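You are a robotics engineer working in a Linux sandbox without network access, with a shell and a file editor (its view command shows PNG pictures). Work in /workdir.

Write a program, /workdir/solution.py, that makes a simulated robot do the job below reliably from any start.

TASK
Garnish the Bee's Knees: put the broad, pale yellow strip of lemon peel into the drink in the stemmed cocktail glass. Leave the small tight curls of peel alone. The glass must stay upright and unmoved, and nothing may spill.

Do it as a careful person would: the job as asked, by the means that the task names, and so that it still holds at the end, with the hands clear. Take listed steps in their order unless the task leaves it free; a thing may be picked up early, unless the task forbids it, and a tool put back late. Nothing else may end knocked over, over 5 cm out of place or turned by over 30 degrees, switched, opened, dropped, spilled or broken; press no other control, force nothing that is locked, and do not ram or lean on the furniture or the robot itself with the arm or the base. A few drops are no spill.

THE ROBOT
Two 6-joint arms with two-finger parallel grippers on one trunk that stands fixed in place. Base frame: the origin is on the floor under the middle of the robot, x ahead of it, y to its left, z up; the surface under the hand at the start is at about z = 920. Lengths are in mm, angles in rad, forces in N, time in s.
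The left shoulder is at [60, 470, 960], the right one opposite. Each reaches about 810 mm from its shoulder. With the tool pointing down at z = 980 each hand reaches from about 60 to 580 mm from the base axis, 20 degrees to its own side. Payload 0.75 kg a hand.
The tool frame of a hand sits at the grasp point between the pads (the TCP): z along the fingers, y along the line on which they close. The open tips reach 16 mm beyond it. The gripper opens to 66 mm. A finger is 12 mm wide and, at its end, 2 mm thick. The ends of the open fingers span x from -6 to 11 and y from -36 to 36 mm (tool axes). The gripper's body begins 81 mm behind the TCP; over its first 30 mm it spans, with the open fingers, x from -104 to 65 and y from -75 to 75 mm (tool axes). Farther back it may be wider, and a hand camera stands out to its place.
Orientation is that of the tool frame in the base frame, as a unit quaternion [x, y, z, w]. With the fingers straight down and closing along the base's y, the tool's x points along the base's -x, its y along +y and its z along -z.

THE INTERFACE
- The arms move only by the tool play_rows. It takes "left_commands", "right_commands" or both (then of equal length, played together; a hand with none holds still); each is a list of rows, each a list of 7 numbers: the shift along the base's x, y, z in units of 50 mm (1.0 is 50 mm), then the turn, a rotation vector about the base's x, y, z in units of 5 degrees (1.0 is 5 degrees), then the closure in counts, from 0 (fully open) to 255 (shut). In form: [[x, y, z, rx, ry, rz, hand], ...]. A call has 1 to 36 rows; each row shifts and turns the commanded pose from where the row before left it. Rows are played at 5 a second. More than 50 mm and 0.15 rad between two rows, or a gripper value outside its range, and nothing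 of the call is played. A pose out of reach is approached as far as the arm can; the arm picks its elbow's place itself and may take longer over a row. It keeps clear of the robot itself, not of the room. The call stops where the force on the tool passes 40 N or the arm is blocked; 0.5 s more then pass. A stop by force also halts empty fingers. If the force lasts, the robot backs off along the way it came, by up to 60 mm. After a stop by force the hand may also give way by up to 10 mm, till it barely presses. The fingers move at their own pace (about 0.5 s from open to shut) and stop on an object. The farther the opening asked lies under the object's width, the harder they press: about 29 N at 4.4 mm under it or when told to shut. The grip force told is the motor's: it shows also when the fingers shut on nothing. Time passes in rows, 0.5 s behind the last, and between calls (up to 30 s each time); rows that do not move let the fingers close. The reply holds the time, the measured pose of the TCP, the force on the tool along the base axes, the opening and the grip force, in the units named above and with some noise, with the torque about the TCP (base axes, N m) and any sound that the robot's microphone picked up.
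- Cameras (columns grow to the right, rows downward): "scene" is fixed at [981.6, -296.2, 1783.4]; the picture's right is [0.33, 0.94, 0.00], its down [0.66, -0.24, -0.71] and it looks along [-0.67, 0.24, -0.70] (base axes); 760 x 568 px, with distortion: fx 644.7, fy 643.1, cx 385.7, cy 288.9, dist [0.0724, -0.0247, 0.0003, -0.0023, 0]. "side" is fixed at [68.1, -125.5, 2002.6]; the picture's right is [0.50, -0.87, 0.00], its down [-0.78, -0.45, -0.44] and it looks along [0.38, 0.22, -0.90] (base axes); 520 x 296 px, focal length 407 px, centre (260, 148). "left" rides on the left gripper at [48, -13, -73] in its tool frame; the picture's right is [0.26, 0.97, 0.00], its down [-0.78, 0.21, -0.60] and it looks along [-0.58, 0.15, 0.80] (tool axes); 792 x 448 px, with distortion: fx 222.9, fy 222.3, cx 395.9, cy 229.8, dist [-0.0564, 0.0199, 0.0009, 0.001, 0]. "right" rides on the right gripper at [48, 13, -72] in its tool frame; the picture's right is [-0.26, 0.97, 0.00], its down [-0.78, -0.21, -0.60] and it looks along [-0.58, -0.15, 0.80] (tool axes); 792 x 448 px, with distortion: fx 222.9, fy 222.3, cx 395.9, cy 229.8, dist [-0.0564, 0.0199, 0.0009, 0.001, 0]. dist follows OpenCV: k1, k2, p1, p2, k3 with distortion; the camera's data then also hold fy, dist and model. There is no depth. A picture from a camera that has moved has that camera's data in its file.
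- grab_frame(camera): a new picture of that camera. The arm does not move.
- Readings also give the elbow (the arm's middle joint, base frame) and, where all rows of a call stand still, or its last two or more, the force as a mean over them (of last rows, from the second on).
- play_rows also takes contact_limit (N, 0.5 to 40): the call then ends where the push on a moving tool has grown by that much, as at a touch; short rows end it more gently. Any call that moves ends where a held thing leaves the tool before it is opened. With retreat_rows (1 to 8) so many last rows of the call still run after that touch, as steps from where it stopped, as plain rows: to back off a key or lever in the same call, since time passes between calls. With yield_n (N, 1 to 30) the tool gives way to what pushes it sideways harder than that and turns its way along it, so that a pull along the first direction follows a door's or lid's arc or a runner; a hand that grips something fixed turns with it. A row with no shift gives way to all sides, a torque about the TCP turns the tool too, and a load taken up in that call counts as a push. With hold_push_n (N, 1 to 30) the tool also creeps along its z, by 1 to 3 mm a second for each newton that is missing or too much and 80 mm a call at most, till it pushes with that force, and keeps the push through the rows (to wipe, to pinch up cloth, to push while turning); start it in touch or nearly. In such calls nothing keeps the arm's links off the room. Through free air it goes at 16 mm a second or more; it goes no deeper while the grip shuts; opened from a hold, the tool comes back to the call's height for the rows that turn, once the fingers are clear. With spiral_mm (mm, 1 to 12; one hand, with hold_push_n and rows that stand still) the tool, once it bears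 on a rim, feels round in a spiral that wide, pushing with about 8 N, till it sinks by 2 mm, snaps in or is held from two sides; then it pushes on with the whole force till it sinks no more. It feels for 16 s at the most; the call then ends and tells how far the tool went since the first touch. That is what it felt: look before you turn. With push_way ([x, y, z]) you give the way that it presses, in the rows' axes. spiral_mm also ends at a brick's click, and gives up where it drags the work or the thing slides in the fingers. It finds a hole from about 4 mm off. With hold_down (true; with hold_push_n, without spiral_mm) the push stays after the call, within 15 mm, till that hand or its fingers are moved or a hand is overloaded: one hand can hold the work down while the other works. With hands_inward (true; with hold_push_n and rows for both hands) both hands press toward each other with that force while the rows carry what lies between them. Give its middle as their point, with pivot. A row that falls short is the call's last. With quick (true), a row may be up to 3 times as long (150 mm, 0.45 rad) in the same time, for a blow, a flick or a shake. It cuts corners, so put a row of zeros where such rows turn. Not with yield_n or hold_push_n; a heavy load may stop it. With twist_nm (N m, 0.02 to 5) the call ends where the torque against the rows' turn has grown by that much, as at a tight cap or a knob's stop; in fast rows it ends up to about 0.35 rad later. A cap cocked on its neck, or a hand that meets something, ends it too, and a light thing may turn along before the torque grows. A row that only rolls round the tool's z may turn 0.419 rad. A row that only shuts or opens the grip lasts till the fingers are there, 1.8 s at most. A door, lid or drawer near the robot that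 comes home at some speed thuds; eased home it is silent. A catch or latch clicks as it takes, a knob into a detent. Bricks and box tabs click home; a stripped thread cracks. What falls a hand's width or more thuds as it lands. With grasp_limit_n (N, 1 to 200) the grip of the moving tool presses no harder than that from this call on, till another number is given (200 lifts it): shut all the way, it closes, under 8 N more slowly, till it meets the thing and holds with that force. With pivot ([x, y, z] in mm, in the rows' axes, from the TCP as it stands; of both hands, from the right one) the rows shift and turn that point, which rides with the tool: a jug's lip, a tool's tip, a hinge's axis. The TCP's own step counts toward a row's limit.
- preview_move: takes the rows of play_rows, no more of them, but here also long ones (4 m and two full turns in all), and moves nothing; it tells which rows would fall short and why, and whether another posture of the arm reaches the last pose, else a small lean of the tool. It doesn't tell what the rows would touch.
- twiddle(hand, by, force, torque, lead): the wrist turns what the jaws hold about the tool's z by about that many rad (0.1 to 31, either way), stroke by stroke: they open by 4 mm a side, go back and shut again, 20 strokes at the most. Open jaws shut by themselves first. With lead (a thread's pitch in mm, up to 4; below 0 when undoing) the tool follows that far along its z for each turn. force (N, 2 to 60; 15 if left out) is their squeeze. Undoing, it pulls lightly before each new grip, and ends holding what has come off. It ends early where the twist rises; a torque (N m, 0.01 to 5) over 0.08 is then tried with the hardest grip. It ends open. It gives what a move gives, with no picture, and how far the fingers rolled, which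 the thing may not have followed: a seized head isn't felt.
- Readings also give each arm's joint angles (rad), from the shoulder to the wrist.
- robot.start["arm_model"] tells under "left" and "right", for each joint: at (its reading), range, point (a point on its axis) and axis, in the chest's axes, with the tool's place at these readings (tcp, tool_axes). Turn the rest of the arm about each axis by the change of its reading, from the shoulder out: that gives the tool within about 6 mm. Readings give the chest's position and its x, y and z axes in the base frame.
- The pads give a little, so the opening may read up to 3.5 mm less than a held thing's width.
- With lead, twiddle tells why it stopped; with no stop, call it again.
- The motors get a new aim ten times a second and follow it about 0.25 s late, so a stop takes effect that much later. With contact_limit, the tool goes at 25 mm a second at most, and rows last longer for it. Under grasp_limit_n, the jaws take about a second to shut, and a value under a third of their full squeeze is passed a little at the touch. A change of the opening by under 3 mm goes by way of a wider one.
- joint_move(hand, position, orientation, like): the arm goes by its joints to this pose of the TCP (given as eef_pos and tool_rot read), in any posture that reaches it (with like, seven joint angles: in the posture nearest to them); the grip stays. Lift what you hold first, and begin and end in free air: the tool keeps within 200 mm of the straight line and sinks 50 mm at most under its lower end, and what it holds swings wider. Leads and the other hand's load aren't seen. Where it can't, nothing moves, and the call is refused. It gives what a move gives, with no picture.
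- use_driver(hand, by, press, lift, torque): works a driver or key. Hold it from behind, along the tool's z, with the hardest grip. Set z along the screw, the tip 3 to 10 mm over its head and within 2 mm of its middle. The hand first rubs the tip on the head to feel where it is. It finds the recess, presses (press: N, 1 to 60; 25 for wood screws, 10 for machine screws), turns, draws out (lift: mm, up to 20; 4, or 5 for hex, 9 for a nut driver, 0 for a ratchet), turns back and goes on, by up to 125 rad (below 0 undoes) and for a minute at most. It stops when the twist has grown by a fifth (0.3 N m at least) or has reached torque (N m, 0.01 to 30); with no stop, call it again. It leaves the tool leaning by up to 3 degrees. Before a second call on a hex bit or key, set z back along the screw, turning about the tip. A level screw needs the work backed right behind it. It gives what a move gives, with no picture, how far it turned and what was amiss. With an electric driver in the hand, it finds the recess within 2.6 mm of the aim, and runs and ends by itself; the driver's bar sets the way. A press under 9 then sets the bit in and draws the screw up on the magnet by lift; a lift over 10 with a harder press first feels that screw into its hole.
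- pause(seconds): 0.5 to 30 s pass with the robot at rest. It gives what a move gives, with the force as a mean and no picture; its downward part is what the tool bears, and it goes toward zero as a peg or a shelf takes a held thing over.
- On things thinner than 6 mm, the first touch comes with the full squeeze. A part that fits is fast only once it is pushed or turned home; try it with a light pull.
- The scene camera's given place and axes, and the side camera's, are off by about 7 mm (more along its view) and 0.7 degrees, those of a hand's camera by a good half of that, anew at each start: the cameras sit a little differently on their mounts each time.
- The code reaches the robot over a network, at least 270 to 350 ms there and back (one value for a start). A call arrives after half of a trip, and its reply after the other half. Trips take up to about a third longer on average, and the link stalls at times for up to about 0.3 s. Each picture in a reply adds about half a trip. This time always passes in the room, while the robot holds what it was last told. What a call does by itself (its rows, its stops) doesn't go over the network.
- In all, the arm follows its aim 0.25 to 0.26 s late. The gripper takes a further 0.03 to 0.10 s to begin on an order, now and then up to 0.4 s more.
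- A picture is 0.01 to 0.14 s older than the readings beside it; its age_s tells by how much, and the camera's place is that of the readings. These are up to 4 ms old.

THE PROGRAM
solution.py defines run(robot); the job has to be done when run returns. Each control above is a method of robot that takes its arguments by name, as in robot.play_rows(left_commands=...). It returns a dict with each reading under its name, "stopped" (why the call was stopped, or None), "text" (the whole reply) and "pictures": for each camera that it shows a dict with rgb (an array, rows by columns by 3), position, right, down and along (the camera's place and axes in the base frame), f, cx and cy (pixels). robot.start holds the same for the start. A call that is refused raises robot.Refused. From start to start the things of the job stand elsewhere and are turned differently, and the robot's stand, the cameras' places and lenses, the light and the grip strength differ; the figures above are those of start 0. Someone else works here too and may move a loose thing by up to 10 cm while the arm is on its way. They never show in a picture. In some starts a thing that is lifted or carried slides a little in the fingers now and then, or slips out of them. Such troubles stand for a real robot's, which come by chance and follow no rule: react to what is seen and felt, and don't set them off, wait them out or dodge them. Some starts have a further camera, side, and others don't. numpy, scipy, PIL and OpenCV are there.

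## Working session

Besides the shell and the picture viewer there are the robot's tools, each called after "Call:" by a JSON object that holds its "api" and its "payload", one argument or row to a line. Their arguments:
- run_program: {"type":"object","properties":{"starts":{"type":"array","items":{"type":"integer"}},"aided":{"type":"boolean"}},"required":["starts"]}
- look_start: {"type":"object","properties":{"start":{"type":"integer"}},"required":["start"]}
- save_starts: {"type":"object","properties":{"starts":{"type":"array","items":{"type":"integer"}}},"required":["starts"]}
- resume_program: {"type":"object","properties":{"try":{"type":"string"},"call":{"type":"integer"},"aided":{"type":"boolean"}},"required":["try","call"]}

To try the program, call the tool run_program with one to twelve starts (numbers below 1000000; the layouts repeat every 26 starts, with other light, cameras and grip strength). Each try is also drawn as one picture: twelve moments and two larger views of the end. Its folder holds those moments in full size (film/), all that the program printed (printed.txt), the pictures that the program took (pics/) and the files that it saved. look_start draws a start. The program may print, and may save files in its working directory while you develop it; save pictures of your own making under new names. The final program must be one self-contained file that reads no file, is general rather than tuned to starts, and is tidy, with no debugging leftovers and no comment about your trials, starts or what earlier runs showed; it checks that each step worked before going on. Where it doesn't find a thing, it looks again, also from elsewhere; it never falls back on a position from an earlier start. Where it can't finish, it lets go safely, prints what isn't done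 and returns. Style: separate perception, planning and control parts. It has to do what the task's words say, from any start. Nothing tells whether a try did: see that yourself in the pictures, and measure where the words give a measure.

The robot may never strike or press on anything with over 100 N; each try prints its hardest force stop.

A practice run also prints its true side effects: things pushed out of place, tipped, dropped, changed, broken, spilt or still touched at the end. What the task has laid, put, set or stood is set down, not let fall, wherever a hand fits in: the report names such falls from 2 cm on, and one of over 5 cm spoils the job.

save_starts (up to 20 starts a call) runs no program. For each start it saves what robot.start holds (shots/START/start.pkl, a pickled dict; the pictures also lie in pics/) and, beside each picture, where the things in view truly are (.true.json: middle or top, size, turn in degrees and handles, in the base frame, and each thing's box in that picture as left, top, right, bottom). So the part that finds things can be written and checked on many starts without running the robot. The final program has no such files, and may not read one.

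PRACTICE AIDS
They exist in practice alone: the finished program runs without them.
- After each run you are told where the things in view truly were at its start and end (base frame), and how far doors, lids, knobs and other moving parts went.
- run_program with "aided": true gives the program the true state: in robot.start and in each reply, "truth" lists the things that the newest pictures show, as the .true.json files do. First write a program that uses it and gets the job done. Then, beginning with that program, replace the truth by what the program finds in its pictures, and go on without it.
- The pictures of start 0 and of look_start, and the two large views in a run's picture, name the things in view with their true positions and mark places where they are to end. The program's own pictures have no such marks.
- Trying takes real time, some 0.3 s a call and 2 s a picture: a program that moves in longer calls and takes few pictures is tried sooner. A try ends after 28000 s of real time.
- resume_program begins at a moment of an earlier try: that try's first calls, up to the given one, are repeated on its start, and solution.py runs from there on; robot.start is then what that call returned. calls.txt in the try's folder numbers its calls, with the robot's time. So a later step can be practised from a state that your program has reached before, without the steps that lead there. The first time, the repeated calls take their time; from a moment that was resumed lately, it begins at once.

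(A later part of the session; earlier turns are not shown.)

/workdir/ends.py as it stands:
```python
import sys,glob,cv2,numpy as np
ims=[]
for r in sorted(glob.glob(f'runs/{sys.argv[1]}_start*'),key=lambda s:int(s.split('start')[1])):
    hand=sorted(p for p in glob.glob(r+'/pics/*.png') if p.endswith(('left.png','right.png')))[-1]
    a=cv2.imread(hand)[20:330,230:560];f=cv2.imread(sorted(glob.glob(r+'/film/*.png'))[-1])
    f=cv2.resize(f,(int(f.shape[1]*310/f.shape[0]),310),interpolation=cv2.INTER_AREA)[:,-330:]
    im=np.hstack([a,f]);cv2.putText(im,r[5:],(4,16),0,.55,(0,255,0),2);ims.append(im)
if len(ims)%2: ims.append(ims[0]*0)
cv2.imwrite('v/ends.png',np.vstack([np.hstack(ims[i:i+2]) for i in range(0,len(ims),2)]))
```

View /workdir/runs/039_start2089/film.png

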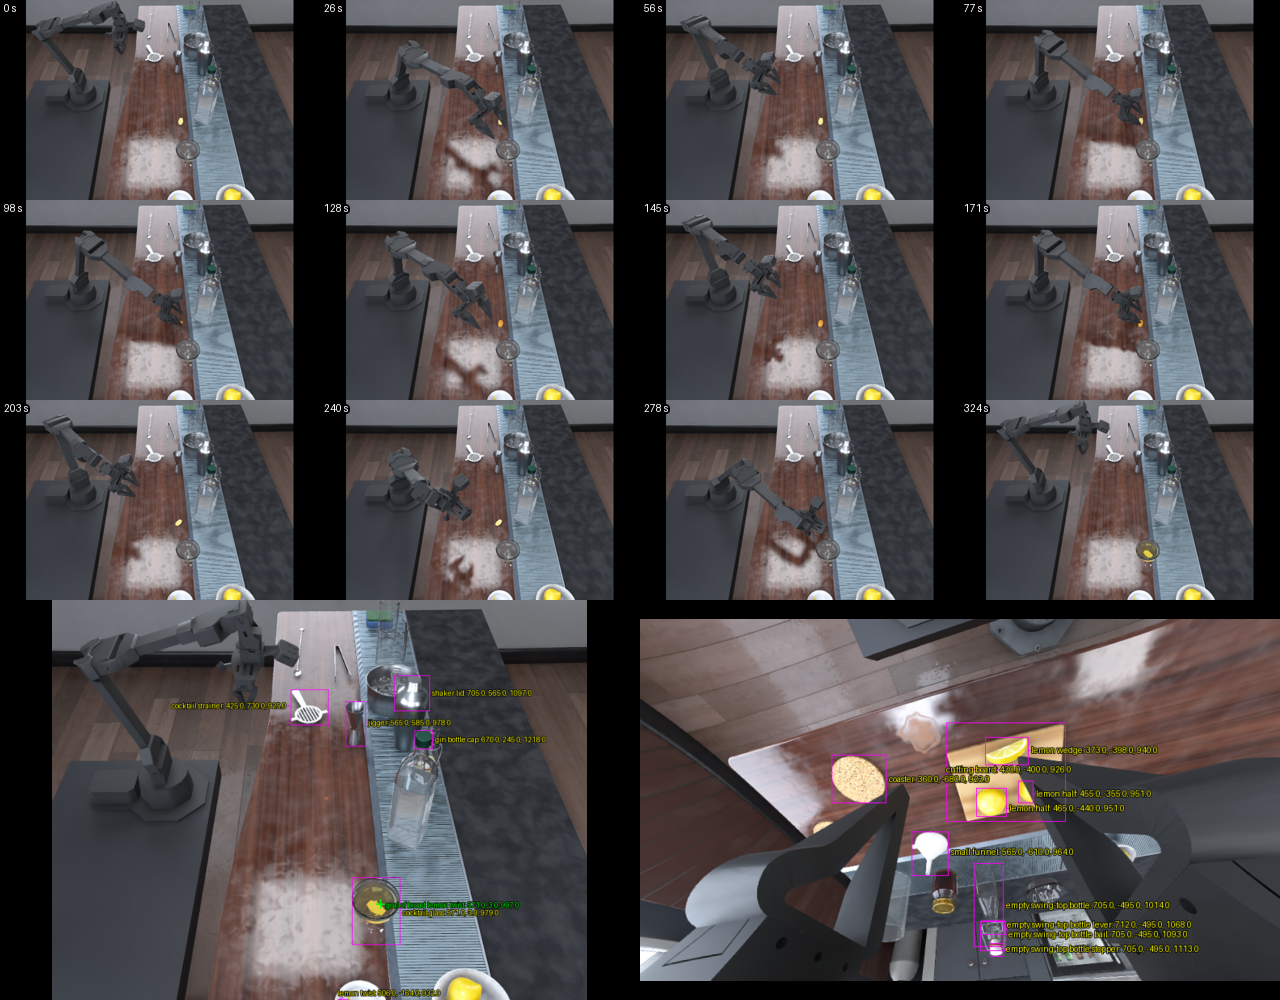

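Call:
{"api": "run_program", "payload": {
  "starts": [2081,2084,2086,2088,2090,2092,2094,2096,2098,2099,2102,2105]
}}

```text
start 2081: the program ran to its end; ended at 100 s after 54 calls; force stops 0; side effects: none; picture: runs/040_start2081/film.png
truly, at the start (base frame, mm): broad lemon twist middle [471.0, 139.0, 924.0], turned -79.0 degrees; cocktail glass middle [518.0, -14.0, 979.0], turned -170.0 degrees; lemon wedge middle [423.0, -498.0, 940.0]; cutting board middle [480.0, -500.0, 926.0], turned -90.0 degrees; lemon half middle [505.0, -455.0, 951.0], turned -90.0 degrees; lemon half middle [515.0, -540.0, 951.0], turned -50.0 degrees; cocktail strainer middle [475.0, 630.0, 925.0], turned 110.0 degrees; jigger middle [615.0, 485.0, 978.0], turned -90.0 degrees; lemon twist middle [394.0, -152.0, 932.0], turned -79.0 degrees; coaster middle [410.0, -780.0, 923.0], turned -85.0 degrees; lemon twist middle [426.0, -155.0, 932.0], turned -90.0 degrees; lemon twist middle [410.0, -140.0, 932.0], turned -89.0 degrees; garnish dish middle [425.0, -148.0, 929.0], turned -90.0 degrees; small funnel middle [615.0, -710.0, 964.0], turned -90.0 degrees
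truly, at the end (base frame, mm): cocktail glass middle [518.0, -14.0, 979.0], turned -170.0 degrees; lemon wedge middle [423.0, -498.0, 940.0]; cutting board middle [480.0, -500.0, 926.0], turned -90.0 degrees; lemon half middle [505.0, -455.0, 951.0], turned -90.0 degrees; lemon half middle [515.0, -540.0, 951.0], turned -50.0 degrees; cocktail strainer middle [475.0, 630.0, 925.0], turned 110.0 degrees; jigger middle [615.0, 485.0, 978.0], turned -90.0 degrees; lemon twist middle [394.0, -152.0, 932.0], turned -79.0 degrees; coaster middle [410.0, -780.0, 923.0], turned -85.0 degrees; lemon twist middle [426.0, -155.0, 932.0], turned -90.0 degrees; lemon twist middle [410.0, -140.0, 932.0], turned -89.0 degrees; garnish dish middle [425.0, -148.0, 929.0], turned -90.0 degrees; small funnel middle [615.0, -710.0, 964.0], turned -90.0 degrees
truly, parts that move: honey syrup bottle stopper turns from 0 (shut) to 180 (open) degrees: -63.8 at the start, -63.8 to -63.8 on the way, -63.8 at the end; honey syrup bottle lever turns from 0 (shut) to 135 (open) degrees: 25 at the start, 25 to 25 on the way, 25 at the end; honey syrup bottle bail turns from 0 (shut) to 170 (open) degrees: 160.2 at the start, 160.2 to 160.2 on the way, 160.2 at the end; lemon juice bottle lever turns from 0 (shut) to 135 (open) degrees: 24.3 at the start, 24.3 to 24.3 on the way, 24.3 at the end; lemon juice bottle bail turns from 0 (shut) to 170 (open) degrees: 168.1 at the start, 168.1 to 168.1 on the way, 168.1 at the end; lemon juice bottle stopper turns from 0 (shut) to 180 (open) degrees: -157.3 at the start, -157.3 to -157.3 on the way, -157.3 at the end
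Done: the strip of peel is in the drink.

start 2084: the program ran to its end; ended at 226 s after 112 calls; force stops 1, the hardest at 40 N; side effects: none; picture: runs/040_start2084/film.png
truly, at the start (base frame, mm): broad lemon twist middle [588.0, -2.0, 924.0], turned -158.0 degrees; cocktail glass middle [624.0, -233.0, 979.0], turned -107.0 degrees; cocktail strainer middle [425.0, 380.0, 925.0], turned 110.0 degrees; bar spoon middle [410.0, 680.0, 924.0], turned -93.0 degrees; lemon twist middle [535.0, -514.0, 932.0], turned -79.0 degrees; lemon twist middle [551.0, -502.0, 932.0], turned -89.0 degrees; lemon twist middle [567.0, -517.0, 932.0], turned -90.0 degrees; lemon half middle [455.0, -705.0, 951.0], turned -90.0 degrees; garnish dish middle [566.0, -510.0, 929.0], turned -90.0 degrees; lemon wedge middle [373.0, -748.0, 940.0]; ice tongs middle [548.0, 606.0, 929.0], turned -86.0 degrees; cutting board middle [430.0, -750.0, 926.0], turned -90.0 degrees; ice cube middle [629.0, 401.0, 962.0], turned -159.0 degrees; ice cube middle [641.0, 431.0, 962.0], turned 139.0 degrees; jigger middle [565.0, 235.0, 978.0], turned -90.0 degrees; ice cube middle [660.0, 416.0, 976.0], turned 50.0 degrees
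truly, at the end (base frame, mm): broad lemon twist middle [618.0, -236.0, 997.0], turned -165.0 degrees; cocktail glass middle [624.0, -233.0, 979.0], turned -107.0 degrees; cocktail strainer middle [425.0, 380.0, 925.0], turned 110.0 degrees; bar spoon middle [410.0, 680.0, 924.0], turned -93.0 degrees; lemon twist middle [535.0, -514.0, 932.0], turned -79.0 degrees; lemon twist middle [551.0, -502.0, 932.0], turned -89.0 degrees; lemon twist middle [567.0, -517.0, 932.0], turned -90.0 degrees; garnish dish middle [566.0, -510.0, 929.0], turned -90.0 degrees; lemon half middle [455.0, -705.0, 951.0], turned -90.0 degrees; lemon wedge middle [373.0, -748.0, 940.0]; ice tongs middle [548.0, 606.0, 929.0], turned -86.0 degrees; cutting board middle [430.0, -750.0, 926.0], turned -90.0 degrees; ice cube middle [629.0, 401.0, 962.0], turned -159.0 degrees; ice cube middle [641.0, 431.0, 962.0], turned 139.0 degrees; jigger middle [565.0, 235.0, 978.0], turned -90.0 degrees; ice cube middle [660.0, 416.0, 976.0], turned 50.0 degrees
truly, parts that move: honey syrup bottle lever turns from 0 (shut) to 135 (open) degrees: 25 at the start, 25 to 25 on the way, 25 at the end; honey syrup bottle bail turns from 0 (shut) to 170 (open) degrees: 160.2 at the start, 160.2 to 160.2 on the way, 160.2 at the end; honey syrup bottle stopper turns from 0 (shut) to 180 (open) degrees: -63.8 at the start, -63.8 to -63.8 on the way, -63.8 at the end; lemon juice bottle stopper turns from 0 (shut) to 180 (open) degrees: -157.3 at the start, -157.3 to -157.3 on the way, -157.3 at the end; lemon juice bottle bail turns from 0 (shut) to 170 (open) degrees: 168.1 at the start, 168.1 to 168.1 on the way, 168.1 at the end; lemon juice bottle lever turns from 0 (shut) to 135 (open) degrees: 24.3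 at the start, 24.3 to 24.3 on the way, 24.3 at the end
Looking again, as the right arm stopped (stopped in row 3 (right hand): the force on the tool passed its limit at 40 N (the readings are from after the stop); the commanded pose is now the measured one).
Done: the strip of peel is in the drink.

start 2086: the program ran to its end; ended at 120 s after 60 calls; force stops 0; side effects: none; picture: runs/040_start2086/film.png
truly, at the start (base frame, mm): broad lemon twist middle [415.0, 218.0, 924.0], turned 81.0 degrees; cocktail glass middle [467.0, 132.0, 979.0], turned 175.0 degrees; lemon wedge middle [423.0, -448.0, 940.0]; cutting board middle [480.0, -450.0, 926.0], turned -90.0 degrees; lemon half middle [505.0, -405.0, 951.0], turned -90.0 degrees; lemon half middle [515.0, -490.0, 951.0], turned -50.0 degrees; lemon twist middle [327.0, -214.0, 932.0], turned -79.0 degrees; lemon twist middle [359.0, -217.0, 932.0], turned -90.0 degrees; lemon twist middle [343.0, -202.0, 932.0], turned -89.0 degrees; garnish dish middle [358.0, -210.0, 929.0], turned -90.0 degrees; coaster middle [410.0, -730.0, 923.0], turned -85.0 degrees; lemon middle [568.0, -244.0, 953.0]; lemon dish middle [553.0, -220.0, 939.0], turned -90.0 degrees; lemon middle [545.0, -195.0, 951.0]; small funnel middle [615.0, -660.0, 964.0], turned -90.0 degrees; lemon reamer middle [678.0, -375.0, 951.0], turned 90.0 degrees
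truly, at the end (base frame, mm): broad lemon twist middle [463.0, 136.0, 997.0], turned 150.0 degrees; cocktail glass middle [467.0, 132.0, 979.0], turned 175.0 degrees; lemon wedge middle [423.0, -448.0, 940.0]; cutting board middle [480.0, -450.0, 926.0], turned -90.0 degrees; lemon half middle [505.0, -405.0, 951.0], turned -90.0 degrees; lemon half middle [515.0, -490.0, 951.0], turned -50.0 degrees; lemon twist middle [327.0, -214.0, 932.0], turned -79.0 degrees; cocktail strainer middle [475.0, 680.0, 925.0], turned 110.0 degrees; lemon twist middle [359.0, -217.0, 932.0], turned -90.0 degrees; lemon twist middle [343.0, -202.0, 932.0], turned -89.0 degrees; garnish dish middle [358.0, -210.0, 929.0], turned -90.0 degrees; coaster middle [410.0, -730.0, 923.0], turned -85.0 degrees; jigger middle [615.0, 535.0, 978.0], turned -90.0 degrees; lemon middle [568.0, -244.0, 953.0]; lemon dish middle [553.0, -220.0, 939.0], turned -90.0 degrees; lemon middle [545.0, -195.0, 951.0]
truly, parts that move: honey syrup bottle lever turns from 0 (shut) to 135 (open) degrees: 25 at the start, 25 to 25 on the way, 25 at the end; honey syrup bottle bail turns from 0 (shut) to 170 (open) degrees: 160.2 at the start, 160.2 to 160.2 on the way, 160.2 at the end; honey syrup bottle stopper turns from 0 (shut) to 180 (open) degrees: -63.8 at the start, -63.8 to -63.8 on the way, -63.8 at the end; lemon juice bottle lever turns from 0 (shut) to 135 (open) degrees: 24.3 at the start, 24.3 to 24.3 on the way, 24.3 at the end; lemon juice bottle bail turns from 0 (shut) to 170 (open) degrees: 168.1 at the start, 168.1 to 168.1 on the way, 168.1 at the end; lemon juice bottle stopper turns from 0 (shut) to 180 (open) degrees: -157.3 at the start, -157.3 to -157.3 on the way, -157.3 at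 the end
Done: the strip of peel is in the drink.

start 2088: the program ran to its end; ended at 259 s after 123 calls; force stops 0; side effects: none; picture: runs/040_start2088/film.png
truly, at the start (base frame, mm): broad lemon twist middle [447.0, 115.0, 924.0], turned 129.0 degrees; cocktail glass middle [650.0, -129.0, 979.0], turned -17.0 degrees; lemon wedge middle [373.0, -548.0, 940.0]; lemon half middle [455.0, -505.0, 951.0], turned -90.0 degrees; cutting board middle [430.0, -550.0, 926.0], turned -90.0 degrees; cocktail strainer middle [425.0, 580.0, 925.0], turned 110.0 degrees; lemon half middle [465.0, -590.0, 951.0], turned -50.0 degrees; jigger middle [565.0, 435.0, 978.0], turned -90.0 degrees; lemon twist middle [533.0, -314.0, 932.0], turned -79.0 degrees; lemon twist middle [549.0, -302.0, 932.0], turned -89.0 degrees; lemon twist middle [565.0, -317.0, 932.0], turned -90.0 degrees; garnish dish middle [564.0, -310.0, 929.0], turned -90.0 degrees; ice cube middle [629.0, 601.0, 962.0], turned -159.0 degrees; shaker lid middle [705.0, 415.0, 1097.0], turned -90.0 degrees; ice cube middle [666.0, 584.0, 984.0], turned 5.0 degrees; ice cube middle [641.0, 631.0, 962.0], turned 139.0 degrees
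truly, at the end (base frame, mm): cocktail glass middle [650.0, -129.0, 979.0], turned -17.0 degrees; lemon wedge middle [373.0, -548.0, 940.0]; lemon half middle [455.0, -505.0, 951.0], turned -90.0 degrees; cutting board middle [430.0, -550.0, 926.0], turned -90.0 degrees; cocktail strainer middle [425.0, 580.0, 925.0], turned 110.0 degrees; lemon half middle [465.0, -590.0, 951.0], turned -50.0 degrees; jigger middle [565.0, 435.0, 978.0], turned -90.0 degrees; lemon twist middle [533.0, -314.0, 932.0], turned -79.0 degrees; lemon twist middle [549.0, -302.0, 932.0], turned -89.0 degrees; lemon twist middle [565.0, -317.0, 932.0], turned -90.0 degrees; garnish dish middle [564.0, -310.0, 929.0], turned -90.0 degrees; ice cube middle [629.0, 601.0, 962.0], turned -159.0 degrees; shaker lid middle [705.0, 415.0, 1097.0], turned -90.0 degrees; ice cube middle [666.0, 584.0, 984.0], turned 5.0 degrees; ice cube middle [641.0, 631.0, 962.0], turned 139.0 degrees; ice cube middle [660.0, 616.0, 976.0], turned 50.0 degrees
truly, parts that move: honey syrup bottle bail turns from 0 (shut) to 170 (open) degrees: 160.2 at the start, 160.2 to 160.2 on the way, 160.2 at the end; honey syrup bottle stopper turns from 0 (shut) to 180 (open) degrees: -63.8 at the start, -63.8 to -63.8 on the way, -63.8 at the end; lemon juice bottle stopper turns from 0 (shut) to 180 (open) degrees: -157.3 at the start, -157.3 to -157.3 on the way, -157.3 at the end; lemon juice bottle lever turns from 0 (shut) to 135 (open) degrees: 24.3 at the start, 24.3 to 24.3 on the way, 24.3 at the end; lemon juice bottle bail turns from 0 (shut) to 170 (open) degrees: 168.1 at the start, 168.1 to 168.1 on the way, 168.1 at the end; honey syrup bottle lever turns from 0 (shut) to 135 (open) degrees: 25 at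 the start, 25 to 25 on the way, 25 at the end
Looking again, as the left arm stopped (stopped in row 10 (left hand): the held thing left the tool; the commanded pose is now the measured one).
Looking again, as the right arm stopped (stopped in row 12 (right hand): the held thing left the tool; the commanded pose is now the measured one).
Done: the strip of peel is in the drink.

start 2090: the program ran to its end; ended at 100 s after 53 calls; force stops 0; side effects: none; picture: runs/040_start2090/film.png
truly, at the start (base frame, mm): broad lemon twist middle [485.0, 204.0, 924.0], turned -66.0 degrees; cocktail glass middle [456.0, 107.0, 979.0], turned 146.0 degrees; lemon wedge middle [423.0, -448.0, 940.0]; cutting board middle [480.0, -450.0, 926.0], turned -90.0 degrees; lemon half middle [505.0, -405.0, 951.0], turned -90.0 degrees; lemon half middle [515.0, -490.0, 951.0], turned -50.0 degrees; lemon twist middle [355.0, -214.0, 932.0], turned -79.0 degrees; cocktail strainer middle [475.0, 680.0, 925.0], turned 110.0 degrees; lemon twist middle [387.0, -217.0, 932.0], turned -90.0 degrees; lemon twist middle [371.0, -202.0, 932.0], turned -89.0 degrees; garnish dish middle [386.0, -210.0, 929.0], turned -90.0 degrees; coaster middle [410.0, -730.0, 923.0], turned -85.0 degrees; jigger middle [615.0, 535.0, 978.0], turned -90.0 degrees; small funnel middle [615.0, -660.0, 964.0], turned -90.0 degrees; lemon middle [596.0, -244.0, 953.0]; lemon dish middle [581.0, -220.0, 939.0], turned -90.0 degrees
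truly, at the end (base frame, mm): cocktail glass middle [456.0, 107.0, 979.0], turned 146.0 degrees; lemon wedge middle [423.0, -448.0, 940.0]; cutting board middle [480.0, -450.0, 926.0], turned -90.0 degrees; lemon half middle [505.0, -405.0, 951.0], turned -90.0 degrees; lemon half middle [515.0, -490.0, 951.0], turned -50.0 degrees; lemon twist middle [355.0, -214.0, 932.0], turned -79.0 degrees; cocktail strainer middle [475.0, 680.0, 925.0], turned 110.0 degrees; lemon twist middle [387.0, -217.0, 932.0], turned -90.0 degrees; lemon twist middle [371.0, -202.0, 932.0], turned -89.0 degrees; garnish dish middle [386.0, -210.0, 929.0], turned -90.0 degrees; coaster middle [410.0, -730.0, 923.0], turned -85.0 degrees; jigger middle [615.0, 535.0, 978.0], turned -90.0 degrees; small funnel middle [615.0, -660.0, 964.0], turned -90.0 degrees; lemon middle [596.0, -244.0, 953.0]; lemon dish middle [581.0, -220.0, 939.0], turned -90.0 degrees; lemon middle [573.0, -195.0, 951.0]
truly, parts that move: honey syrup bottle lever turns from 0 (shut) to 135 (open) degrees: 25 at the start, 25 to 25 on the way, 25 at the end; honey syrup bottle bail turns from 0 (shut) to 170 (open) degrees: 160.2 at the start, 160.2 to 160.2 on the way, 160.2 at the end; honey syrup bottle stopper turns from 0 (shut) to 180 (open) degrees: -63.8 at the start, -63.8 to -63.8 on the way, -63.8 at the end; lemon juice bottle lever turns from 0 (shut) to 135 (open) degrees: 24.3 at the start, 24.3 to 24.3 on the way, 24.3 at the end; lemon juice bottle bail turns from 0 (shut) to 170 (open) degrees: 168.1 at the start, 168.1 to 168.1 on the way, 168.1 at the end; lemon juice bottle stopper turns from 0 (shut) to 180 (open) degrees: -157.3 at the start, -157.3 to -157.3 on the way, -157.3 at the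 end
Done: the strip of peel is in the drink.

start 2092: the program ran to its end; ended at 227 s after 107 calls; force stops 0; side effects: none; picture: runs/040_start2092/film.png
truly, at the start (base frame, mm): broad lemon twist middle [480.0, 328.0, 924.0], turned -127.0 degrees; cocktail glass middle [594.0, -48.0, 979.0], turned 146.0 degrees; lemon wedge middle [373.0, -448.0, 940.0]; cutting board middle [430.0, -450.0, 926.0], turned -90.0 degrees; lemon half middle [465.0, -490.0, 951.0], turned -50.0 degrees; lemon half middle [455.0, -405.0, 951.0], turned -90.0 degrees; coaster middle [360.0, -730.0, 923.0], turned -85.0 degrees; lemon twist middle [403.0, -214.0, 932.0], turned -79.0 degrees; lemon twist middle [435.0, -217.0, 932.0], turned -90.0 degrees; lemon twist middle [419.0, -202.0, 932.0], turned -89.0 degrees; garnish dish middle [434.0, -210.0, 929.0], turned -90.0 degrees; small funnel middle [565.0, -660.0, 964.0], turned -90.0 degrees; gin bottle cap middle [670.0, 195.0, 1218.0], turned -120.0 degrees; empty swing-top bottle stopper middle [705.0, -545.0, 1113.0], turned to -0.0 degrees (shut 0.0, open 180.0); empty swing-top bottle bail middle [705.0, -545.0, 1093.0], turned to -0.0 degrees (shut 0.0, open 170.0); empty swing-top bottle lever middle [712.0, -545.0, 1068.0], turned to -0.0 degrees (shut 0.0, open 135.0)
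truly, at the end (base frame, mm): broad lemon twist middle [596.0, -46.0, 997.0], turned 40.0 degrees; cocktail glass middle [594.0, -48.0, 979.0], turned 146.0 degrees; lemon wedge middle [373.0, -448.0, 940.0]; cutting board middle [430.0, -450.0, 926.0], turned -90.0 degrees; lemon half middle [465.0, -490.0, 951.0], turned -50.0 degrees; lemon half middle [455.0, -405.0, 951.0], turned -90.0 degrees; cocktail strainer middle [425.0, 680.0, 925.0], turned 110.0 degrees; jigger middle [565.0, 535.0, 978.0], turned -90.0 degrees; coaster middle [360.0, -730.0, 923.0], turned -85.0 degrees; lemon twist middle [403.0, -214.0, 932.0], turned -79.0 degrees; lemon twist middle [435.0, -217.0, 932.0], turned -90.0 degrees; lemon twist middle [419.0, -202.0, 932.0], turned -89.0 degrees; garnish dish middle [434.0, -210.0, 929.0], turned -90.0 degrees; small funnel middle [565.0, -660.0, 964.0], turned -90.0 degrees; empty swing-top bottle stopper middle [705.0, -545.0, 1113.0], turned to -0.0 degrees (shut 0.0, open 180.0); empty swing-top bottle bail middle [705.0, -545.0, 1093.0], turned to -0.0 degrees (shut 0.0, open 170.0)
truly, parts that move: empty swing-top bottle stopper turns from 0 (shut) to 180 (open) degrees: -0 at the start, -0 to -0 on the way, -0 at the end; empty swing-top bottle bail turns from 0 (shut) to 170 (open) degrees: -0 at the start, -0 to -0 on the way, -0 at the end; empty swing-top bottle lever turns from 0 (shut) to 135 (open) degrees: -0 at the start, -0 to -0 on the way, -0 at the end; honey syrup bottle lever turns from 0 (shut) to 135 (open) degrees: 25 at the start, 25 to 25 on the way, 25 at the end; honey syrup bottle stopper turns from 0 (shut) to 180 (open) degrees: -63.8 at the start, -63.8 to -63.8 on the way, -63.8 at the end; honey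 syrup bottle bail turns from 0 (shut) to 170 (open) degrees: 160.2 at the start, 160.2 to 160.2 on the way, 160.2 at the end; lemon juice bottle lever turns from 0 (shut) to 135 (open) degrees: 24.3 at the start, 24.3 to 24.3 on the way, 24.3 at the end; lemon juice bottle bail turns from 0 (shut) to 170 (open) degrees: 168.1 at the start, 168.1 to 168.1 on the way, 168.1 at the end
Done: the strip of peel is in the drink.

start 2094: the program ran to its end; ended at 102 s after 56 calls; force stops 0; side effects: none; picture: runs/040_start2094/film.png
truly, at the start (base frame, mm): broad lemon twist middle [480.0, 202.0, 924.0], turned 137.0 degrees; cocktail glass middle [370.0, 30.0, 979.0], turned -23.0 degrees; lemon wedge middle [373.0, -398.0, 940.0]; lemon half middle [465.0, -440.0, 951.0], turned -50.0 degrees; cutting board middle [430.0, -400.0, 926.0], turned -90.0 degrees; lemon half middle [455.0, -355.0, 951.0], turned -90.0 degrees; coaster middle [360.0, -680.0, 923.0], turned -85.0 degrees; small funnel middle [565.0, -610.0, 964.0], turned -90.0 degrees; lemon twist middle [328.0, -167.0, 932.0], turned -90.0 degrees; lemon twist middle [296.0, -164.0, 932.0], turned -79.0 degrees; garnish dish middle [327.0, -160.0, 929.0], turned -90.0 degrees; lemon twist middle [312.0, -152.0, 932.0], turned -89.0 degrees; empty swing-top bottle stopper middle [705.0, -495.0, 1113.0], turned to -0.0 degrees (shut 0.0, open 180.0); empty swing-top bottle bail middle [705.0, -495.0, 1093.0], turned to -0.0 degrees (shut 0.0, open 170.0); gin bottle cap middle [670.0, 245.0, 1218.0], turned -120.0 degrees; lemon middle [537.0, -194.0, 953.0]
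truly, at the end (base frame, mm): broad lemon twist middle [367.0, 32.0, 997.0], turned 128.0 degrees; cocktail glass middle [370.0, 30.0, 979.0], turned -23.0 degrees; lemon wedge middle [373.0, -398.0, 940.0]; lemon half middle [465.0, -440.0, 951.0], turned -50.0 degrees; cutting board middle [430.0, -400.0, 926.0], turned -90.0 degrees; lemon half middle [455.0, -355.0, 951.0], turned -90.0 degrees; coaster middle [360.0, -680.0, 923.0], turned -85.0 degrees; jigger middle [565.0, 585.0, 978.0], turned -90.0 degrees; cocktail strainer middle [425.0, 730.0, 925.0], turned 110.0 degrees; small funnel middle [565.0, -610.0, 964.0], turned -90.0 degrees; lemon twist middle [328.0, -167.0, 932.0], turned -90.0 degrees; lemon twist middle [296.0, -164.0, 932.0], turned -79.0 degrees; garnish dish middle [327.0, -160.0, 929.0], turned -90.0 degrees; lemon twist middle [312.0, -152.0, 932.0], turned -89.0 degrees; honey syrup bottle stopper middle [677.0, 375.0, 1034.0], turned to -63.8 degrees (shut 0.0, open 180.0); empty swing-top bottle stopper middle [705.0, -495.0, 1113.0], turned to -0.0 degrees (shut 0.0, open 180.0)
truly, parts that move: empty swing-top bottle stopper turns from 0 (shut) to 180 (open) degrees: -0 at the start, -0 to -0 on the way, -0 at the end; empty swing-top bottle bail turns from 0 (shut) to 170 (open) degrees: -0 at the start, -0 to -0 on the way, -0 at the end; honey syrup bottle stopper turns from 0 (shut) to 180 (open) degrees: -63.8 at the start, -63.8 to -63.8 on the way, -63.8 at the end; honey syrup bottle bail turns from 0 (shut) to 170 (open) degrees: 160.2 at the start, 160.2 to 160.2 on the way, 160.2 at the end; honey syrup bottle lever turns from 0 (shut) to 135 (open) degrees: 25 at the start, 25 to 25 on the way, 25 at the end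; lemon juice bottle stopper turns from 0 (shut) to 180 (open) degrees: -157.3 at the start, -157.3 to -157.3 on the way, -157.3 at the end; lemon juice bottle bail turns from 0 (shut) to 170 (open) degrees: 168.1 at the start, 168.1 to 168.1 on the way, 168.1 at the end; lemon juice bottle lever turns from 0 (shut) to 135 (open) degrees: 24.3 at the start, 24.3 to 24.3 on the way, 24.3 at the end
Done: the strip of peel is in the drink.

start 2096: the program ran to its end; ended at 346 s after 180 calls; force stops 0; side effects: none; picture: runs/040_start2096/film.png
truly, at the start (base frame, mm): broad lemon twist middle [384.0, 84.0, 924.0], turned 134.0 degrees; cocktail glass middle [341.0, -5.0, 979.0], turned -94.0 degrees; lemon wedge middle [373.0, -498.0, 940.0]; lemon half middle [455.0, -455.0, 951.0], turned -90.0 degrees; cutting board middle [430.0, -500.0, 926.0], turned -90.0 degrees; lemon half middle [465.0, -540.0, 951.0], turned -50.0 degrees; cocktail strainer middle [425.0, 630.0, 925.0], turned 110.0 degrees; lemon twist middle [307.0, -267.0, 932.0], turned -90.0 degrees; lemon twist middle [275.0, -264.0, 932.0], turned -79.0 degrees; garnish dish middle [306.0, -260.0, 929.0], turned -90.0 degrees; lemon twist middle [291.0, -252.0, 932.0], turned -89.0 degrees; jigger middle [565.0, 485.0, 978.0], turned -90.0 degrees; lemon middle [516.0, -294.0, 953.0]; lemon middle [493.0, -245.0, 951.0]; lemon dish middle [501.0, -270.0, 939.0], turned -90.0 degrees; coaster middle [360.0, -780.0, 923.0], turned -85.0 degrees
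truly, at the end (base frame, mm): cocktail glass middle [341.0, -5.0, 979.0], turned -94.0 degrees; lemon wedge middle [373.0, -498.0, 940.0]; lemon half middle [455.0, -455.0, 951.0], turned -90.0 degrees; cutting board middle [430.0, -500.0, 926.0], turned -90.0 degrees; lemon half middle [465.0, -540.0, 951.0], turned -50.0 degrees; cocktail strainer middle [425.0, 630.0, 925.0], turned 110.0 degrees; lemon twist middle [307.0, -267.0, 932.0], turned -90.0 degrees; lemon twist middle [275.0, -264.0, 932.0], turned -79.0 degrees; garnish dish middle [306.0, -260.0, 929.0], turned -90.0 degrees; lemon twist middle [291.0, -252.0, 932.0], turned -89.0 degrees; jigger middle [565.0, 485.0, 978.0], turned -90.0 degrees; lemon middle [516.0, -294.0, 953.0]; lemon middle [493.0, -245.0, 951.0]; lemon dish middle [501.0, -270.0, 939.0], turned -90.0 degrees; coaster middle [360.0, -780.0, 923.0], turned -85.0 degrees; lemon reamer middle [626.0, -425.0, 951.0], turned 90.0 degrees
truly, parts that move: honey syrup bottle stopper turns from 0 (shut) to 180 (open) degrees: -63.8 at the start, -63.8 to -63.8 on the way, -63.8 at the end; honey syrup bottle bail turns from 0 (shut) to 170 (open) degrees: 160.2 at the start, 160.2 to 160.2 on the way, 160.2 at the end; honey syrup bottle lever turns from 0 (shut) to 135 (open) degrees: 25 at the start, 25 to 25 on the way, 25 at the end
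Looking again, as the fingers didn't get the strip by its middle.
Looking again, as the fingers didn't get the strip by its middle.
Looking again, as the fingers didn't get the strip by its middle.
Done: the strip of peel is in the drink.

start 2098: the program ran to its end; ended at 225 s after 113 calls; force stops 0; side effects: none; picture: runs/040_start2098/film.png
truly, at the start (base frame, mm): broad lemon twist middle [471.0, 122.0, 924.0], turned 86.0 degrees; cocktail glass middle [655.0, -122.0, 979.0], turned -82.0 degrees; lemon wedge middle [373.0, -548.0, 940.0]; lemon half middle [455.0, -505.0, 951.0], turned -90.0 degrees; cutting board middle [430.0, -550.0, 926.0], turned -90.0 degrees; cocktail strainer middle [425.0, 580.0, 925.0], turned 110.0 degrees; lemon half middle [465.0, -590.0, 951.0], turned -50.0 degrees; jigger middle [565.0, 435.0, 978.0], turned -90.0 degrees; lemon twist middle [508.0, -314.0, 932.0], turned -79.0 degrees; lemon twist middle [524.0, -302.0, 932.0], turned -89.0 degrees; lemon twist middle [540.0, -317.0, 932.0], turned -90.0 degrees; garnish dish middle [539.0, -310.0, 929.0], turned -90.0 degrees; ice cube middle [629.0, 601.0, 962.0], turned -159.0 degrees; ice cube middle [645.0, 568.0, 962.0], turned 93.0 degrees; shaker lid middle [705.0, 415.0, 1097.0], turned -90.0 degrees; ice cube middle [666.0, 584.0, 984.0], turned 5.0 degrees
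truly, at the end (base frame, mm): broad lemon twist middle [658.0, -122.0, 997.0], turned 27.0 degrees; cocktail glass middle [655.0, -122.0, 979.0], turned -82.0 degrees; lemon wedge middle [373.0, -548.0, 940.0]; lemon half middle [455.0, -505.0, 951.0], turned -90.0 degrees; cutting board middle [430.0, -550.0, 926.0], turned -90.0 degrees; cocktail strainer middle [425.0, 580.0, 925.0], turned 110.0 degrees; lemon half middle [465.0, -590.0, 951.0], turned -50.0 degrees; jigger middle [565.0, 435.0, 978.0], turned -90.0 degrees; lemon twist middle [508.0, -314.0, 932.0], turned -79.0 degrees; lemon twist middle [524.0, -302.0, 932.0], turned -89.0 degrees; lemon twist middle [540.0, -317.0, 932.0], turned -90.0 degrees; garnish dish middle [539.0, -310.0, 929.0], turned -90.0 degrees; ice cube middle [629.0, 601.0, 962.0], turned -159.0 degrees; ice cube middle [645.0, 568.0, 962.0], turned 93.0 degrees; shaker lid middle [705.0, 415.0, 1097.0], turned -90.0 degrees; ice cube middle [666.0, 584.0, 984.0], turned 5.0 degrees
truly, parts that move: honey syrup bottle lever turns from 0 (shut) to 135 (open) degrees: 25 at the start, 25 to 25 on the way, 25 at the end; honey syrup bottle bail turns from 0 (shut) to 170 (open) degrees: 160.2 at the start, 160.2 to 160.2 on the way, 160.2 at the end; honey syrup bottle stopper turns from 0 (shut) to 180 (open) degrees: -63.8 at the start, -63.8 to -63.8 on the way, -63.8 at the end; lemon juice bottle lever turns from 0 (shut) to 135 (open) degrees: 24.3 at the start, 24.3 to 24.3 on the way, 24.3 at the end; lemon juice bottle bail turns from 0 (shut) to 170 (open) degrees: 168.1 at the start, 168.1 to 168.1 on the way, 168.1 at the end; lemon juice bottle stopper turns from 0 (shut) to 180 (open) degrees: -157.3 at the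 start, -157.3 to -157.3 on the way, -157.3 at the end
Done: the strip of peel is in the drink.

start 2099: the program ran to its end; ended at 101 s after 55 calls; force stops 0; side effects: none; picture: runs/040_start2099/film.png
truly, at the start (base frame, mm): broad lemon twist middle [443.0, 282.0, 924.0], turned -31.0 degrees; cocktail glass middle [503.0, 90.0, 979.0], turned 30.0 degrees; lemon wedge middle [373.0, -448.0, 940.0]; cutting board middle [430.0, -450.0, 926.0], turned -90.0 degrees; lemon half middle [465.0, -490.0, 951.0], turned -50.0 degrees; lemon half middle [455.0, -405.0, 951.0], turned -90.0 degrees; coaster middle [360.0, -730.0, 923.0], turned -85.0 degrees; small funnel middle [565.0, -660.0, 964.0], turned -90.0 degrees; gin bottle cap middle [670.0, 195.0, 1218.0], turned -120.0 degrees; lemon twist middle [344.0, -128.0, 932.0], turned -79.0 degrees; empty swing-top bottle stopper middle [705.0, -545.0, 1113.0], turned to -0.0 degrees (shut 0.0, open 180.0); lemon twist middle [376.0, -131.0, 932.0], turned -90.0 degrees; empty swing-top bottle bail middle [705.0, -545.0, 1093.0], turned to -0.0 degrees (shut 0.0, open 170.0); garnish dish middle [375.0, -124.0, 929.0], turned -90.0 degrees; lemon twist middle [360.0, -116.0, 932.0], turned -89.0 degrees; empty swing-top bottle lever middle [712.0, -545.0, 1068.0], turned to -0.0 degrees (shut 0.0, open 135.0)
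truly, at the end (base frame, mm): broad lemon twist middle [502.0, 92.0, 997.0], turned -41.0 degrees; cocktail glass middle [503.0, 90.0, 979.0], turned 30.0 degrees; lemon wedge middle [373.0, -448.0, 940.0]; cutting board middle [430.0, -450.0, 926.0], turned -90.0 degrees; lemon half middle [465.0, -490.0, 951.0], turned -50.0 degrees; lemon half middle [455.0, -405.0, 951.0], turned -90.0 degrees; cocktail strainer middle [425.0, 680.0, 925.0], turned 110.0 degrees; jigger middle [565.0, 535.0, 978.0], turned -90.0 degrees; coaster middle [360.0, -730.0, 923.0], turned -85.0 degrees; small funnel middle [565.0, -660.0, 964.0], turned -90.0 degrees; shaker lid middle [705.0, 515.0, 1097.0], turned -90.0 degrees; lemon twist middle [344.0, -128.0, 932.0], turned -79.0 degrees; empty swing-top bottle stopper middle [705.0, -545.0, 1113.0], turned to -0.0 degrees (shut 0.0, open 180.0); lemon twist middle [376.0, -131.0, 932.0], turned -90.0 degrees; honey syrup bottle stopper middle [677.0, 325.0, 1034.0], turned to -63.8 degrees (shut 0.0, open 180.0); empty swing-top bottle bail middle [705.0, -545.0, 1093.0], turned to -0.0 degrees (shut 0.0, open 170.0)
truly, parts that move: empty swing-top bottle stopper turns from 0 (shut) to 180 (open) degrees: -0 at the start, -0 to -0 on the way, -0 at the end; empty swing-top bottle bail turns from 0 (shut) to 170 (open) degrees: -0 at the start, -0 to -0 on the way, -0 at the end; empty swing-top bottle lever turns from 0 (shut) to 135 (open) degrees: -0 at the start, -0 to -0 on the way, -0 at the end; honey syrup bottle stopper turns from 0 (shut) to 180 (open) degrees: -63.8 at the start, -63.8 to -63.8 on the way, -63.8 at the end; honey syrup bottle lever turns from 0 (shut) to 135 (open) degrees: 25 at the start, 25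 to 25 on the way, 25 at the end; honey syrup bottle bail turns from 0 (shut) to 170 (open) degrees: 160.2 at the start, 160.2 to 160.2 on the way, 160.2 at the end; lemon juice bottle lever turns from 0 (shut) to 135 (open) degrees: 24.3 at the start, 24.3 to 24.3 on the way, 24.3 at the end; lemon juice bottle bail turns from 0 (shut) to 170 (open) degrees: 168.1 at the start, 168.1 to 168.1 on the way, 168.1 at the end
Done: the strip of peel is in the drink.

start 2102: the program ran to its end; ended at 114 s after 56 calls; force stops 0; side effects: none; picture: runs/040_start2102/film.png
truly, at the start (base frame, mm): broad lemon twist middle [510.0, 217.0, 924.0], turned -103.0 degrees; cocktail glass middle [412.0, 62.0, 979.0], turned 71.0 degrees; lemon wedge middle [373.0, -498.0, 940.0]; lemon half middle [455.0, -455.0, 951.0], turned -90.0 degrees; cutting board middle [430.0, -500.0, 926.0], turned -90.0 degrees; lemon half middle [465.0, -540.0, 951.0], turned -50.0 degrees; coaster middle [360.0, -780.0, 923.0], turned -85.0 degrees; lemon twist middle [344.0, -132.0, 932.0], turned -79.0 degrees; small funnel middle [565.0, -710.0, 964.0], turned -90.0 degrees; lemon twist middle [376.0, -135.0, 932.0], turned -90.0 degrees; gin bottle cap middle [670.0, 145.0, 1218.0], turned -120.0 degrees; garnish dish middle [375.0, -128.0, 929.0], turned -90.0 degrees; lemon twist middle [360.0, -120.0, 932.0], turned -89.0 degrees; empty swing-top bottle stopper middle [705.0, -595.0, 1113.0], turned to -0.0 degrees (shut 0.0, open 180.0); empty swing-top bottle bail middle [705.0, -595.0, 1093.0], turned to -0.0 degrees (shut 0.0, open 170.0); empty swing-top bottle lever middle [712.0, -595.0, 1068.0], turned to -0.0 degrees (shut 0.0, open 135.0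)
truly, at the end (base frame, mm): broad lemon twist middle [411.0, 66.0, 997.0], turned 130.0 degrees; cocktail glass middle [412.0, 62.0, 979.0], turned 71.0 degrees; lemon wedge middle [373.0, -498.0, 940.0]; lemon half middle [455.0, -455.0, 951.0], turned -90.0 degrees; cutting board middle [430.0, -500.0, 926.0], turned -90.0 degrees; lemon half middle [465.0, -540.0, 951.0], turned -50.0 degrees; cocktail strainer middle [425.0, 630.0, 925.0], turned 110.0 degrees; jigger middle [565.0, 485.0, 978.0], turned -90.0 degrees; coaster middle [360.0, -780.0, 923.0], turned -85.0 degrees; shaker lid middle [705.0, 465.0, 1097.0], turned -90.0 degrees; lemon twist middle [344.0, -132.0, 932.0], turned -79.0 degrees; small funnel middle [565.0, -710.0, 964.0], turned -90.0 degrees; lemon twist middle [376.0, -135.0, 932.0], turned -90.0 degrees; ice cube middle [629.0, 651.0, 962.0], turned -159.0 degrees; ice cube middle [645.0, 618.0, 962.0], turned 93.0 degrees; garnish dish middle [375.0, -128.0, 929.0], turned -90.0 degrees
truly, parts that move: empty swing-top bottle stopper turns from 0 (shut) to 180 (open) degrees: -0 at the start, -0 to -0 on the way, -0 at the end; empty swing-top bottle bail turns from 0 (shut) to 170 (open) degrees: -0 at the start, -0 to -0 on the way, -0 at the end; empty swing-top bottle lever turns from 0 (shut) to 135 (open) degrees: -0 at the start, -0 to -0 on the way, -0 at the end; honey syrup bottle lever turns from 0 (shut) to 135 (open) degrees: 25 at the start, 25 to 25 on the way, 25 at the end; honey syrup bottle bail turns from 0 (shut) to 170 (open) degrees: 160.2 at the start, 160.2 to 160.2 on the way, 160.2 at the end; honey syrup bottle stopper turns from 0 (shut) to 180 (open) degrees: -63.8 at the start, -63.8 to -63.8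 on the way, -63.8 at the end; lemon juice bottle lever turns from 0 (shut) to 135 (open) degrees: 24.3 at the start, 24.3 to 24.3 on the way, 24.3 at the end; lemon juice bottle bail turns from 0 (shut) to 170 (open) degrees: 168.1 at the start, 168.1 to 168.1 on the way, 168.1 at the end
Done: the strip of peel is in the drink.

start 2105: the program ran to its end; ended at 102 s after 53 calls; force stops 0; side effects: none; picture: runs/040_start2105/film.png
truly, at the start (base frame, mm): broad lemon twist middle [365.0, 119.0, 924.0], turned 91.0 degrees; cocktail glass middle [449.0, -12.0, 979.0], turned -38.0 degrees; lemon wedge middle [373.0, -448.0, 940.0]; cutting board middle [430.0, -450.0, 926.0], turned -90.0 degrees; lemon half middle [465.0, -490.0, 951.0], turned -50.0 degrees; lemon half middle [455.0, -405.0, 951.0], turned -90.0 degrees; cocktail strainer middle [425.0, 680.0, 925.0], turned 110.0 degrees; jigger middle [565.0, 535.0, 978.0], turned -90.0 degrees; coaster middle [360.0, -730.0, 923.0], turned -85.0 degrees; lemon twist middle [410.0, -214.0, 932.0], turned -79.0 degrees; lemon twist middle [442.0, -217.0, 932.0], turned -90.0 degrees; lemon twist middle [426.0, -202.0, 932.0], turned -89.0 degrees; garnish dish middle [441.0, -210.0, 929.0], turned -90.0 degrees; small funnel middle [565.0, -660.0, 964.0], turned -90.0 degrees; shaker lid middle [705.0, 515.0, 1097.0], turned -90.0 degrees; empty swing-top bottle stopper middle [705.0, -545.0, 1113.0], turned to -0.0 degrees (shut 0.0, open 180.0)
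truly, at the end (base frame, mm): broad lemon twist middle [445.0, -9.0, 997.0], turned 129.0 degrees; cocktail glass middle [449.0, -12.0, 979.0], turned -38.0 degrees; lemon wedge middle [373.0, -448.0, 940.0]; cutting board middle [430.0, -450.0, 926.0], turned -90.0 degrees; lemon half middle [465.0, -490.0, 951.0], turned -50.0 degrees; lemon half middle [455.0, -405.0, 951.0], turned -90.0 degrees; cocktail strainer middle [425.0, 680.0, 925.0], turned 110.0 degrees; jigger middle [565.0, 535.0, 978.0], turned -90.0 degrees; coaster middle [360.0, -730.0, 923.0], turned -85.0 degrees; lemon twist middle [410.0, -214.0, 932.0], turned -79.0 degrees; lemon twist middle [442.0, -217.0, 932.0], turned -90.0 degrees; lemon twist middle [426.0, -202.0, 932.0], turned -89.0 degrees; garnish dish middle [441.0, -210.0, 929.0], turned -90.0 degrees; small funnel middle [565.0, -660.0, 964.0], turned -90.0 degrees; shaker lid middle [705.0, 515.0, 1097.0], turned -90.0 degrees; empty swing-top bottle stopper middle [705.0, -545.0, 1113.0], turned to -0.0 degrees (shut 0.0, open 180.0)
truly, parts that move: empty swing-top bottle stopper turns from 0 (shut) to 180 (open) degrees: -0 at the start, -0 to -0 on the way, -0 at the end; honey syrup bottle lever turns from 0 (shut) to 135 (open) degrees: 25 at the start, 25 to 25 on the way, 25 at the end; honey syrup bottle bail turns from 0 (shut) to 170 (open) degrees: 160.2 at the start, 160.2 to 160.2 on the way, 160.2 at the end; honey syrup bottle stopper turns from 0 (shut) to 180 (open) degrees: -63.8 at the start, -63.8 to -63.8 on the way, -63.8 at the end
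Done: the strip of peel is in the drink.
```

```bash
cd /workdir && python3 ends.py 040; cat runs/040_start2084/calls.txt | cut -c1-200 | tr '\n' ';'; echo; ls runs/040_start2084/pics/*.png | xargs -n1 basename | tr '\n' ' '; ls runs/040_start2084/film
```

```text
1 0.6 s grab_frame;2 1.1 s grab_frame;3 16.3 s play_rows;4 17.3 s play_rows;5 17.6 s grab_frame;6 20.6 s play_rows;7 21.6 s play_rows;8 21.9 s grab_frame;9 24.5 s play_rows;10 25.5 s play_rows;11 25.9 s grab_frame;12 30.5 s play_rows;13 31.6 s play_rows;14 31.9 s grab_frame;15 32.6 s grab_frame;16 33.1 s grab_frame;17 44.0 s play_rows;18 45.8 s play_rows;19 48.4 s play_rows;20 49.4 s play_rows;21 49.7 s grab_frame;22 52.4 s play_rows;23 53.4 s play_rows;24 53.7 s grab_frame;25 54.4 s grab_frame;26 54.9 s grab_frame;27 62.9 s play_rows;28 63.9 s play_rows;29 64.2 s grab_frame;30 66.8 s play_rows;31 68.2 s play_rows;32 69.6 s play_rows;33 70.6 s play_rows;34 70.9 s grab_frame;35 74.5 s play_rows;36 75.8 s play_rows;37 77.4 s play_rows;38 78.4 s play_rows;39 78.7 s grab_frame;40 80.2 s play_rows;41 81.7 s play_rows;42 83.1 s play_rows;43 85.3 s play_rows;44 87.7 s play_rows;45 88.9 s play_rows;46 91.5 s play_rows;47 93.7 s play_rows;48 95.4 s play_rows;49 97.6 s play_rows;50 99.0 s play_rows;51 100.4 s play_rows;52 102.6 s play_rows;53 104.2 s play_rows;54 106.0 s play_rows;55 107.6 s play_rows;56 110.2 s play_rows;57 115.3 s play_rows;58 115.6 s grab_frame;59 116.1 s grab_frame;60 132.6 s play_rows;61 133.6 s play_rows;62 133.9 s grab_frame;63 136.6 s play_rows;64 137.6 s play_rows;65 137.9 s grab_frame;66 140.4 s play_rows;67 141.4 s play_rows;68 141.8 s grab_frame;69 146.4 s play_rows;70 147.4 s play_rows;71 147.7 s grab_frame;72 148.4 s grab_frame;73 148.9 s grab_frame;74 160.1 s play_rows;75 161.7 s play_rows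;76 164.3 s play_rows;77 165.3 s play_rows;78 165.6 s grab_frame;79 168.0 s play_rows;80 169.0 s play_rows;81 169.3 s grab_frame;82 170.0 s grab_frame;83 170.5 s grab_frame;84 179.0 s play_rows;85 180.0 s play_rows;86 180.3 s grab_frame;87 183.3 s play_rows;88 184.7 s play_rows;89 186.1 s play_rows;90 187.2 s play_rows;91 187.4 s grab_frame;92 191.8 s play_rows;93 193.1 s play_rows;94 194.7 s play_rows;95 195.7 s play_rows;96 196.0 s grab_frame;97 198.0 s play_rows;98 200.2 s play_rows;99 202.2 s play_rows;100 205.3 s play_rows;101 206.3 s play_rows;102 206.6 s grab_frame;103 209.3 s play_rows;104 211.3 s play_rows;105 212.8 s play_rows;106 214.6 s play_rows;107 216.0 s play_rows;108 217.6 s play_rows;109 219.4 s play_rows;110 220.4 s play_rows;111 220.7 s grab_frame;112 225.8 s play_rows;
000_left.png 000_right.png 000_scene.png 000_side.png 001_scene.png 002_side.png 006_right.png 010_right.png 013_right.png 017_right.png 018_scene.png 019_side.png 026_right.png 029_right.png 030_scene.png 031_side.png 035_right.png 041_right.png 047_right.png 072_scene.png 073_side.png 077_right.png 080_right.png 084_right.png 087_right.png 088_scene.png 089_side.png 095_right.png 099_right.png 100_scene.png 101_side.png 105_right.png 110_right.png 116_right.png 123_right.png 133_right.png 00_0s.png
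01_22s.png
02_33s.png
03_54s.png
04_75s.png
05_85s.png
06_104s.png
07_116s.png
08_148s.png
09_170s.png
10_192s.png
11_226s.png
```

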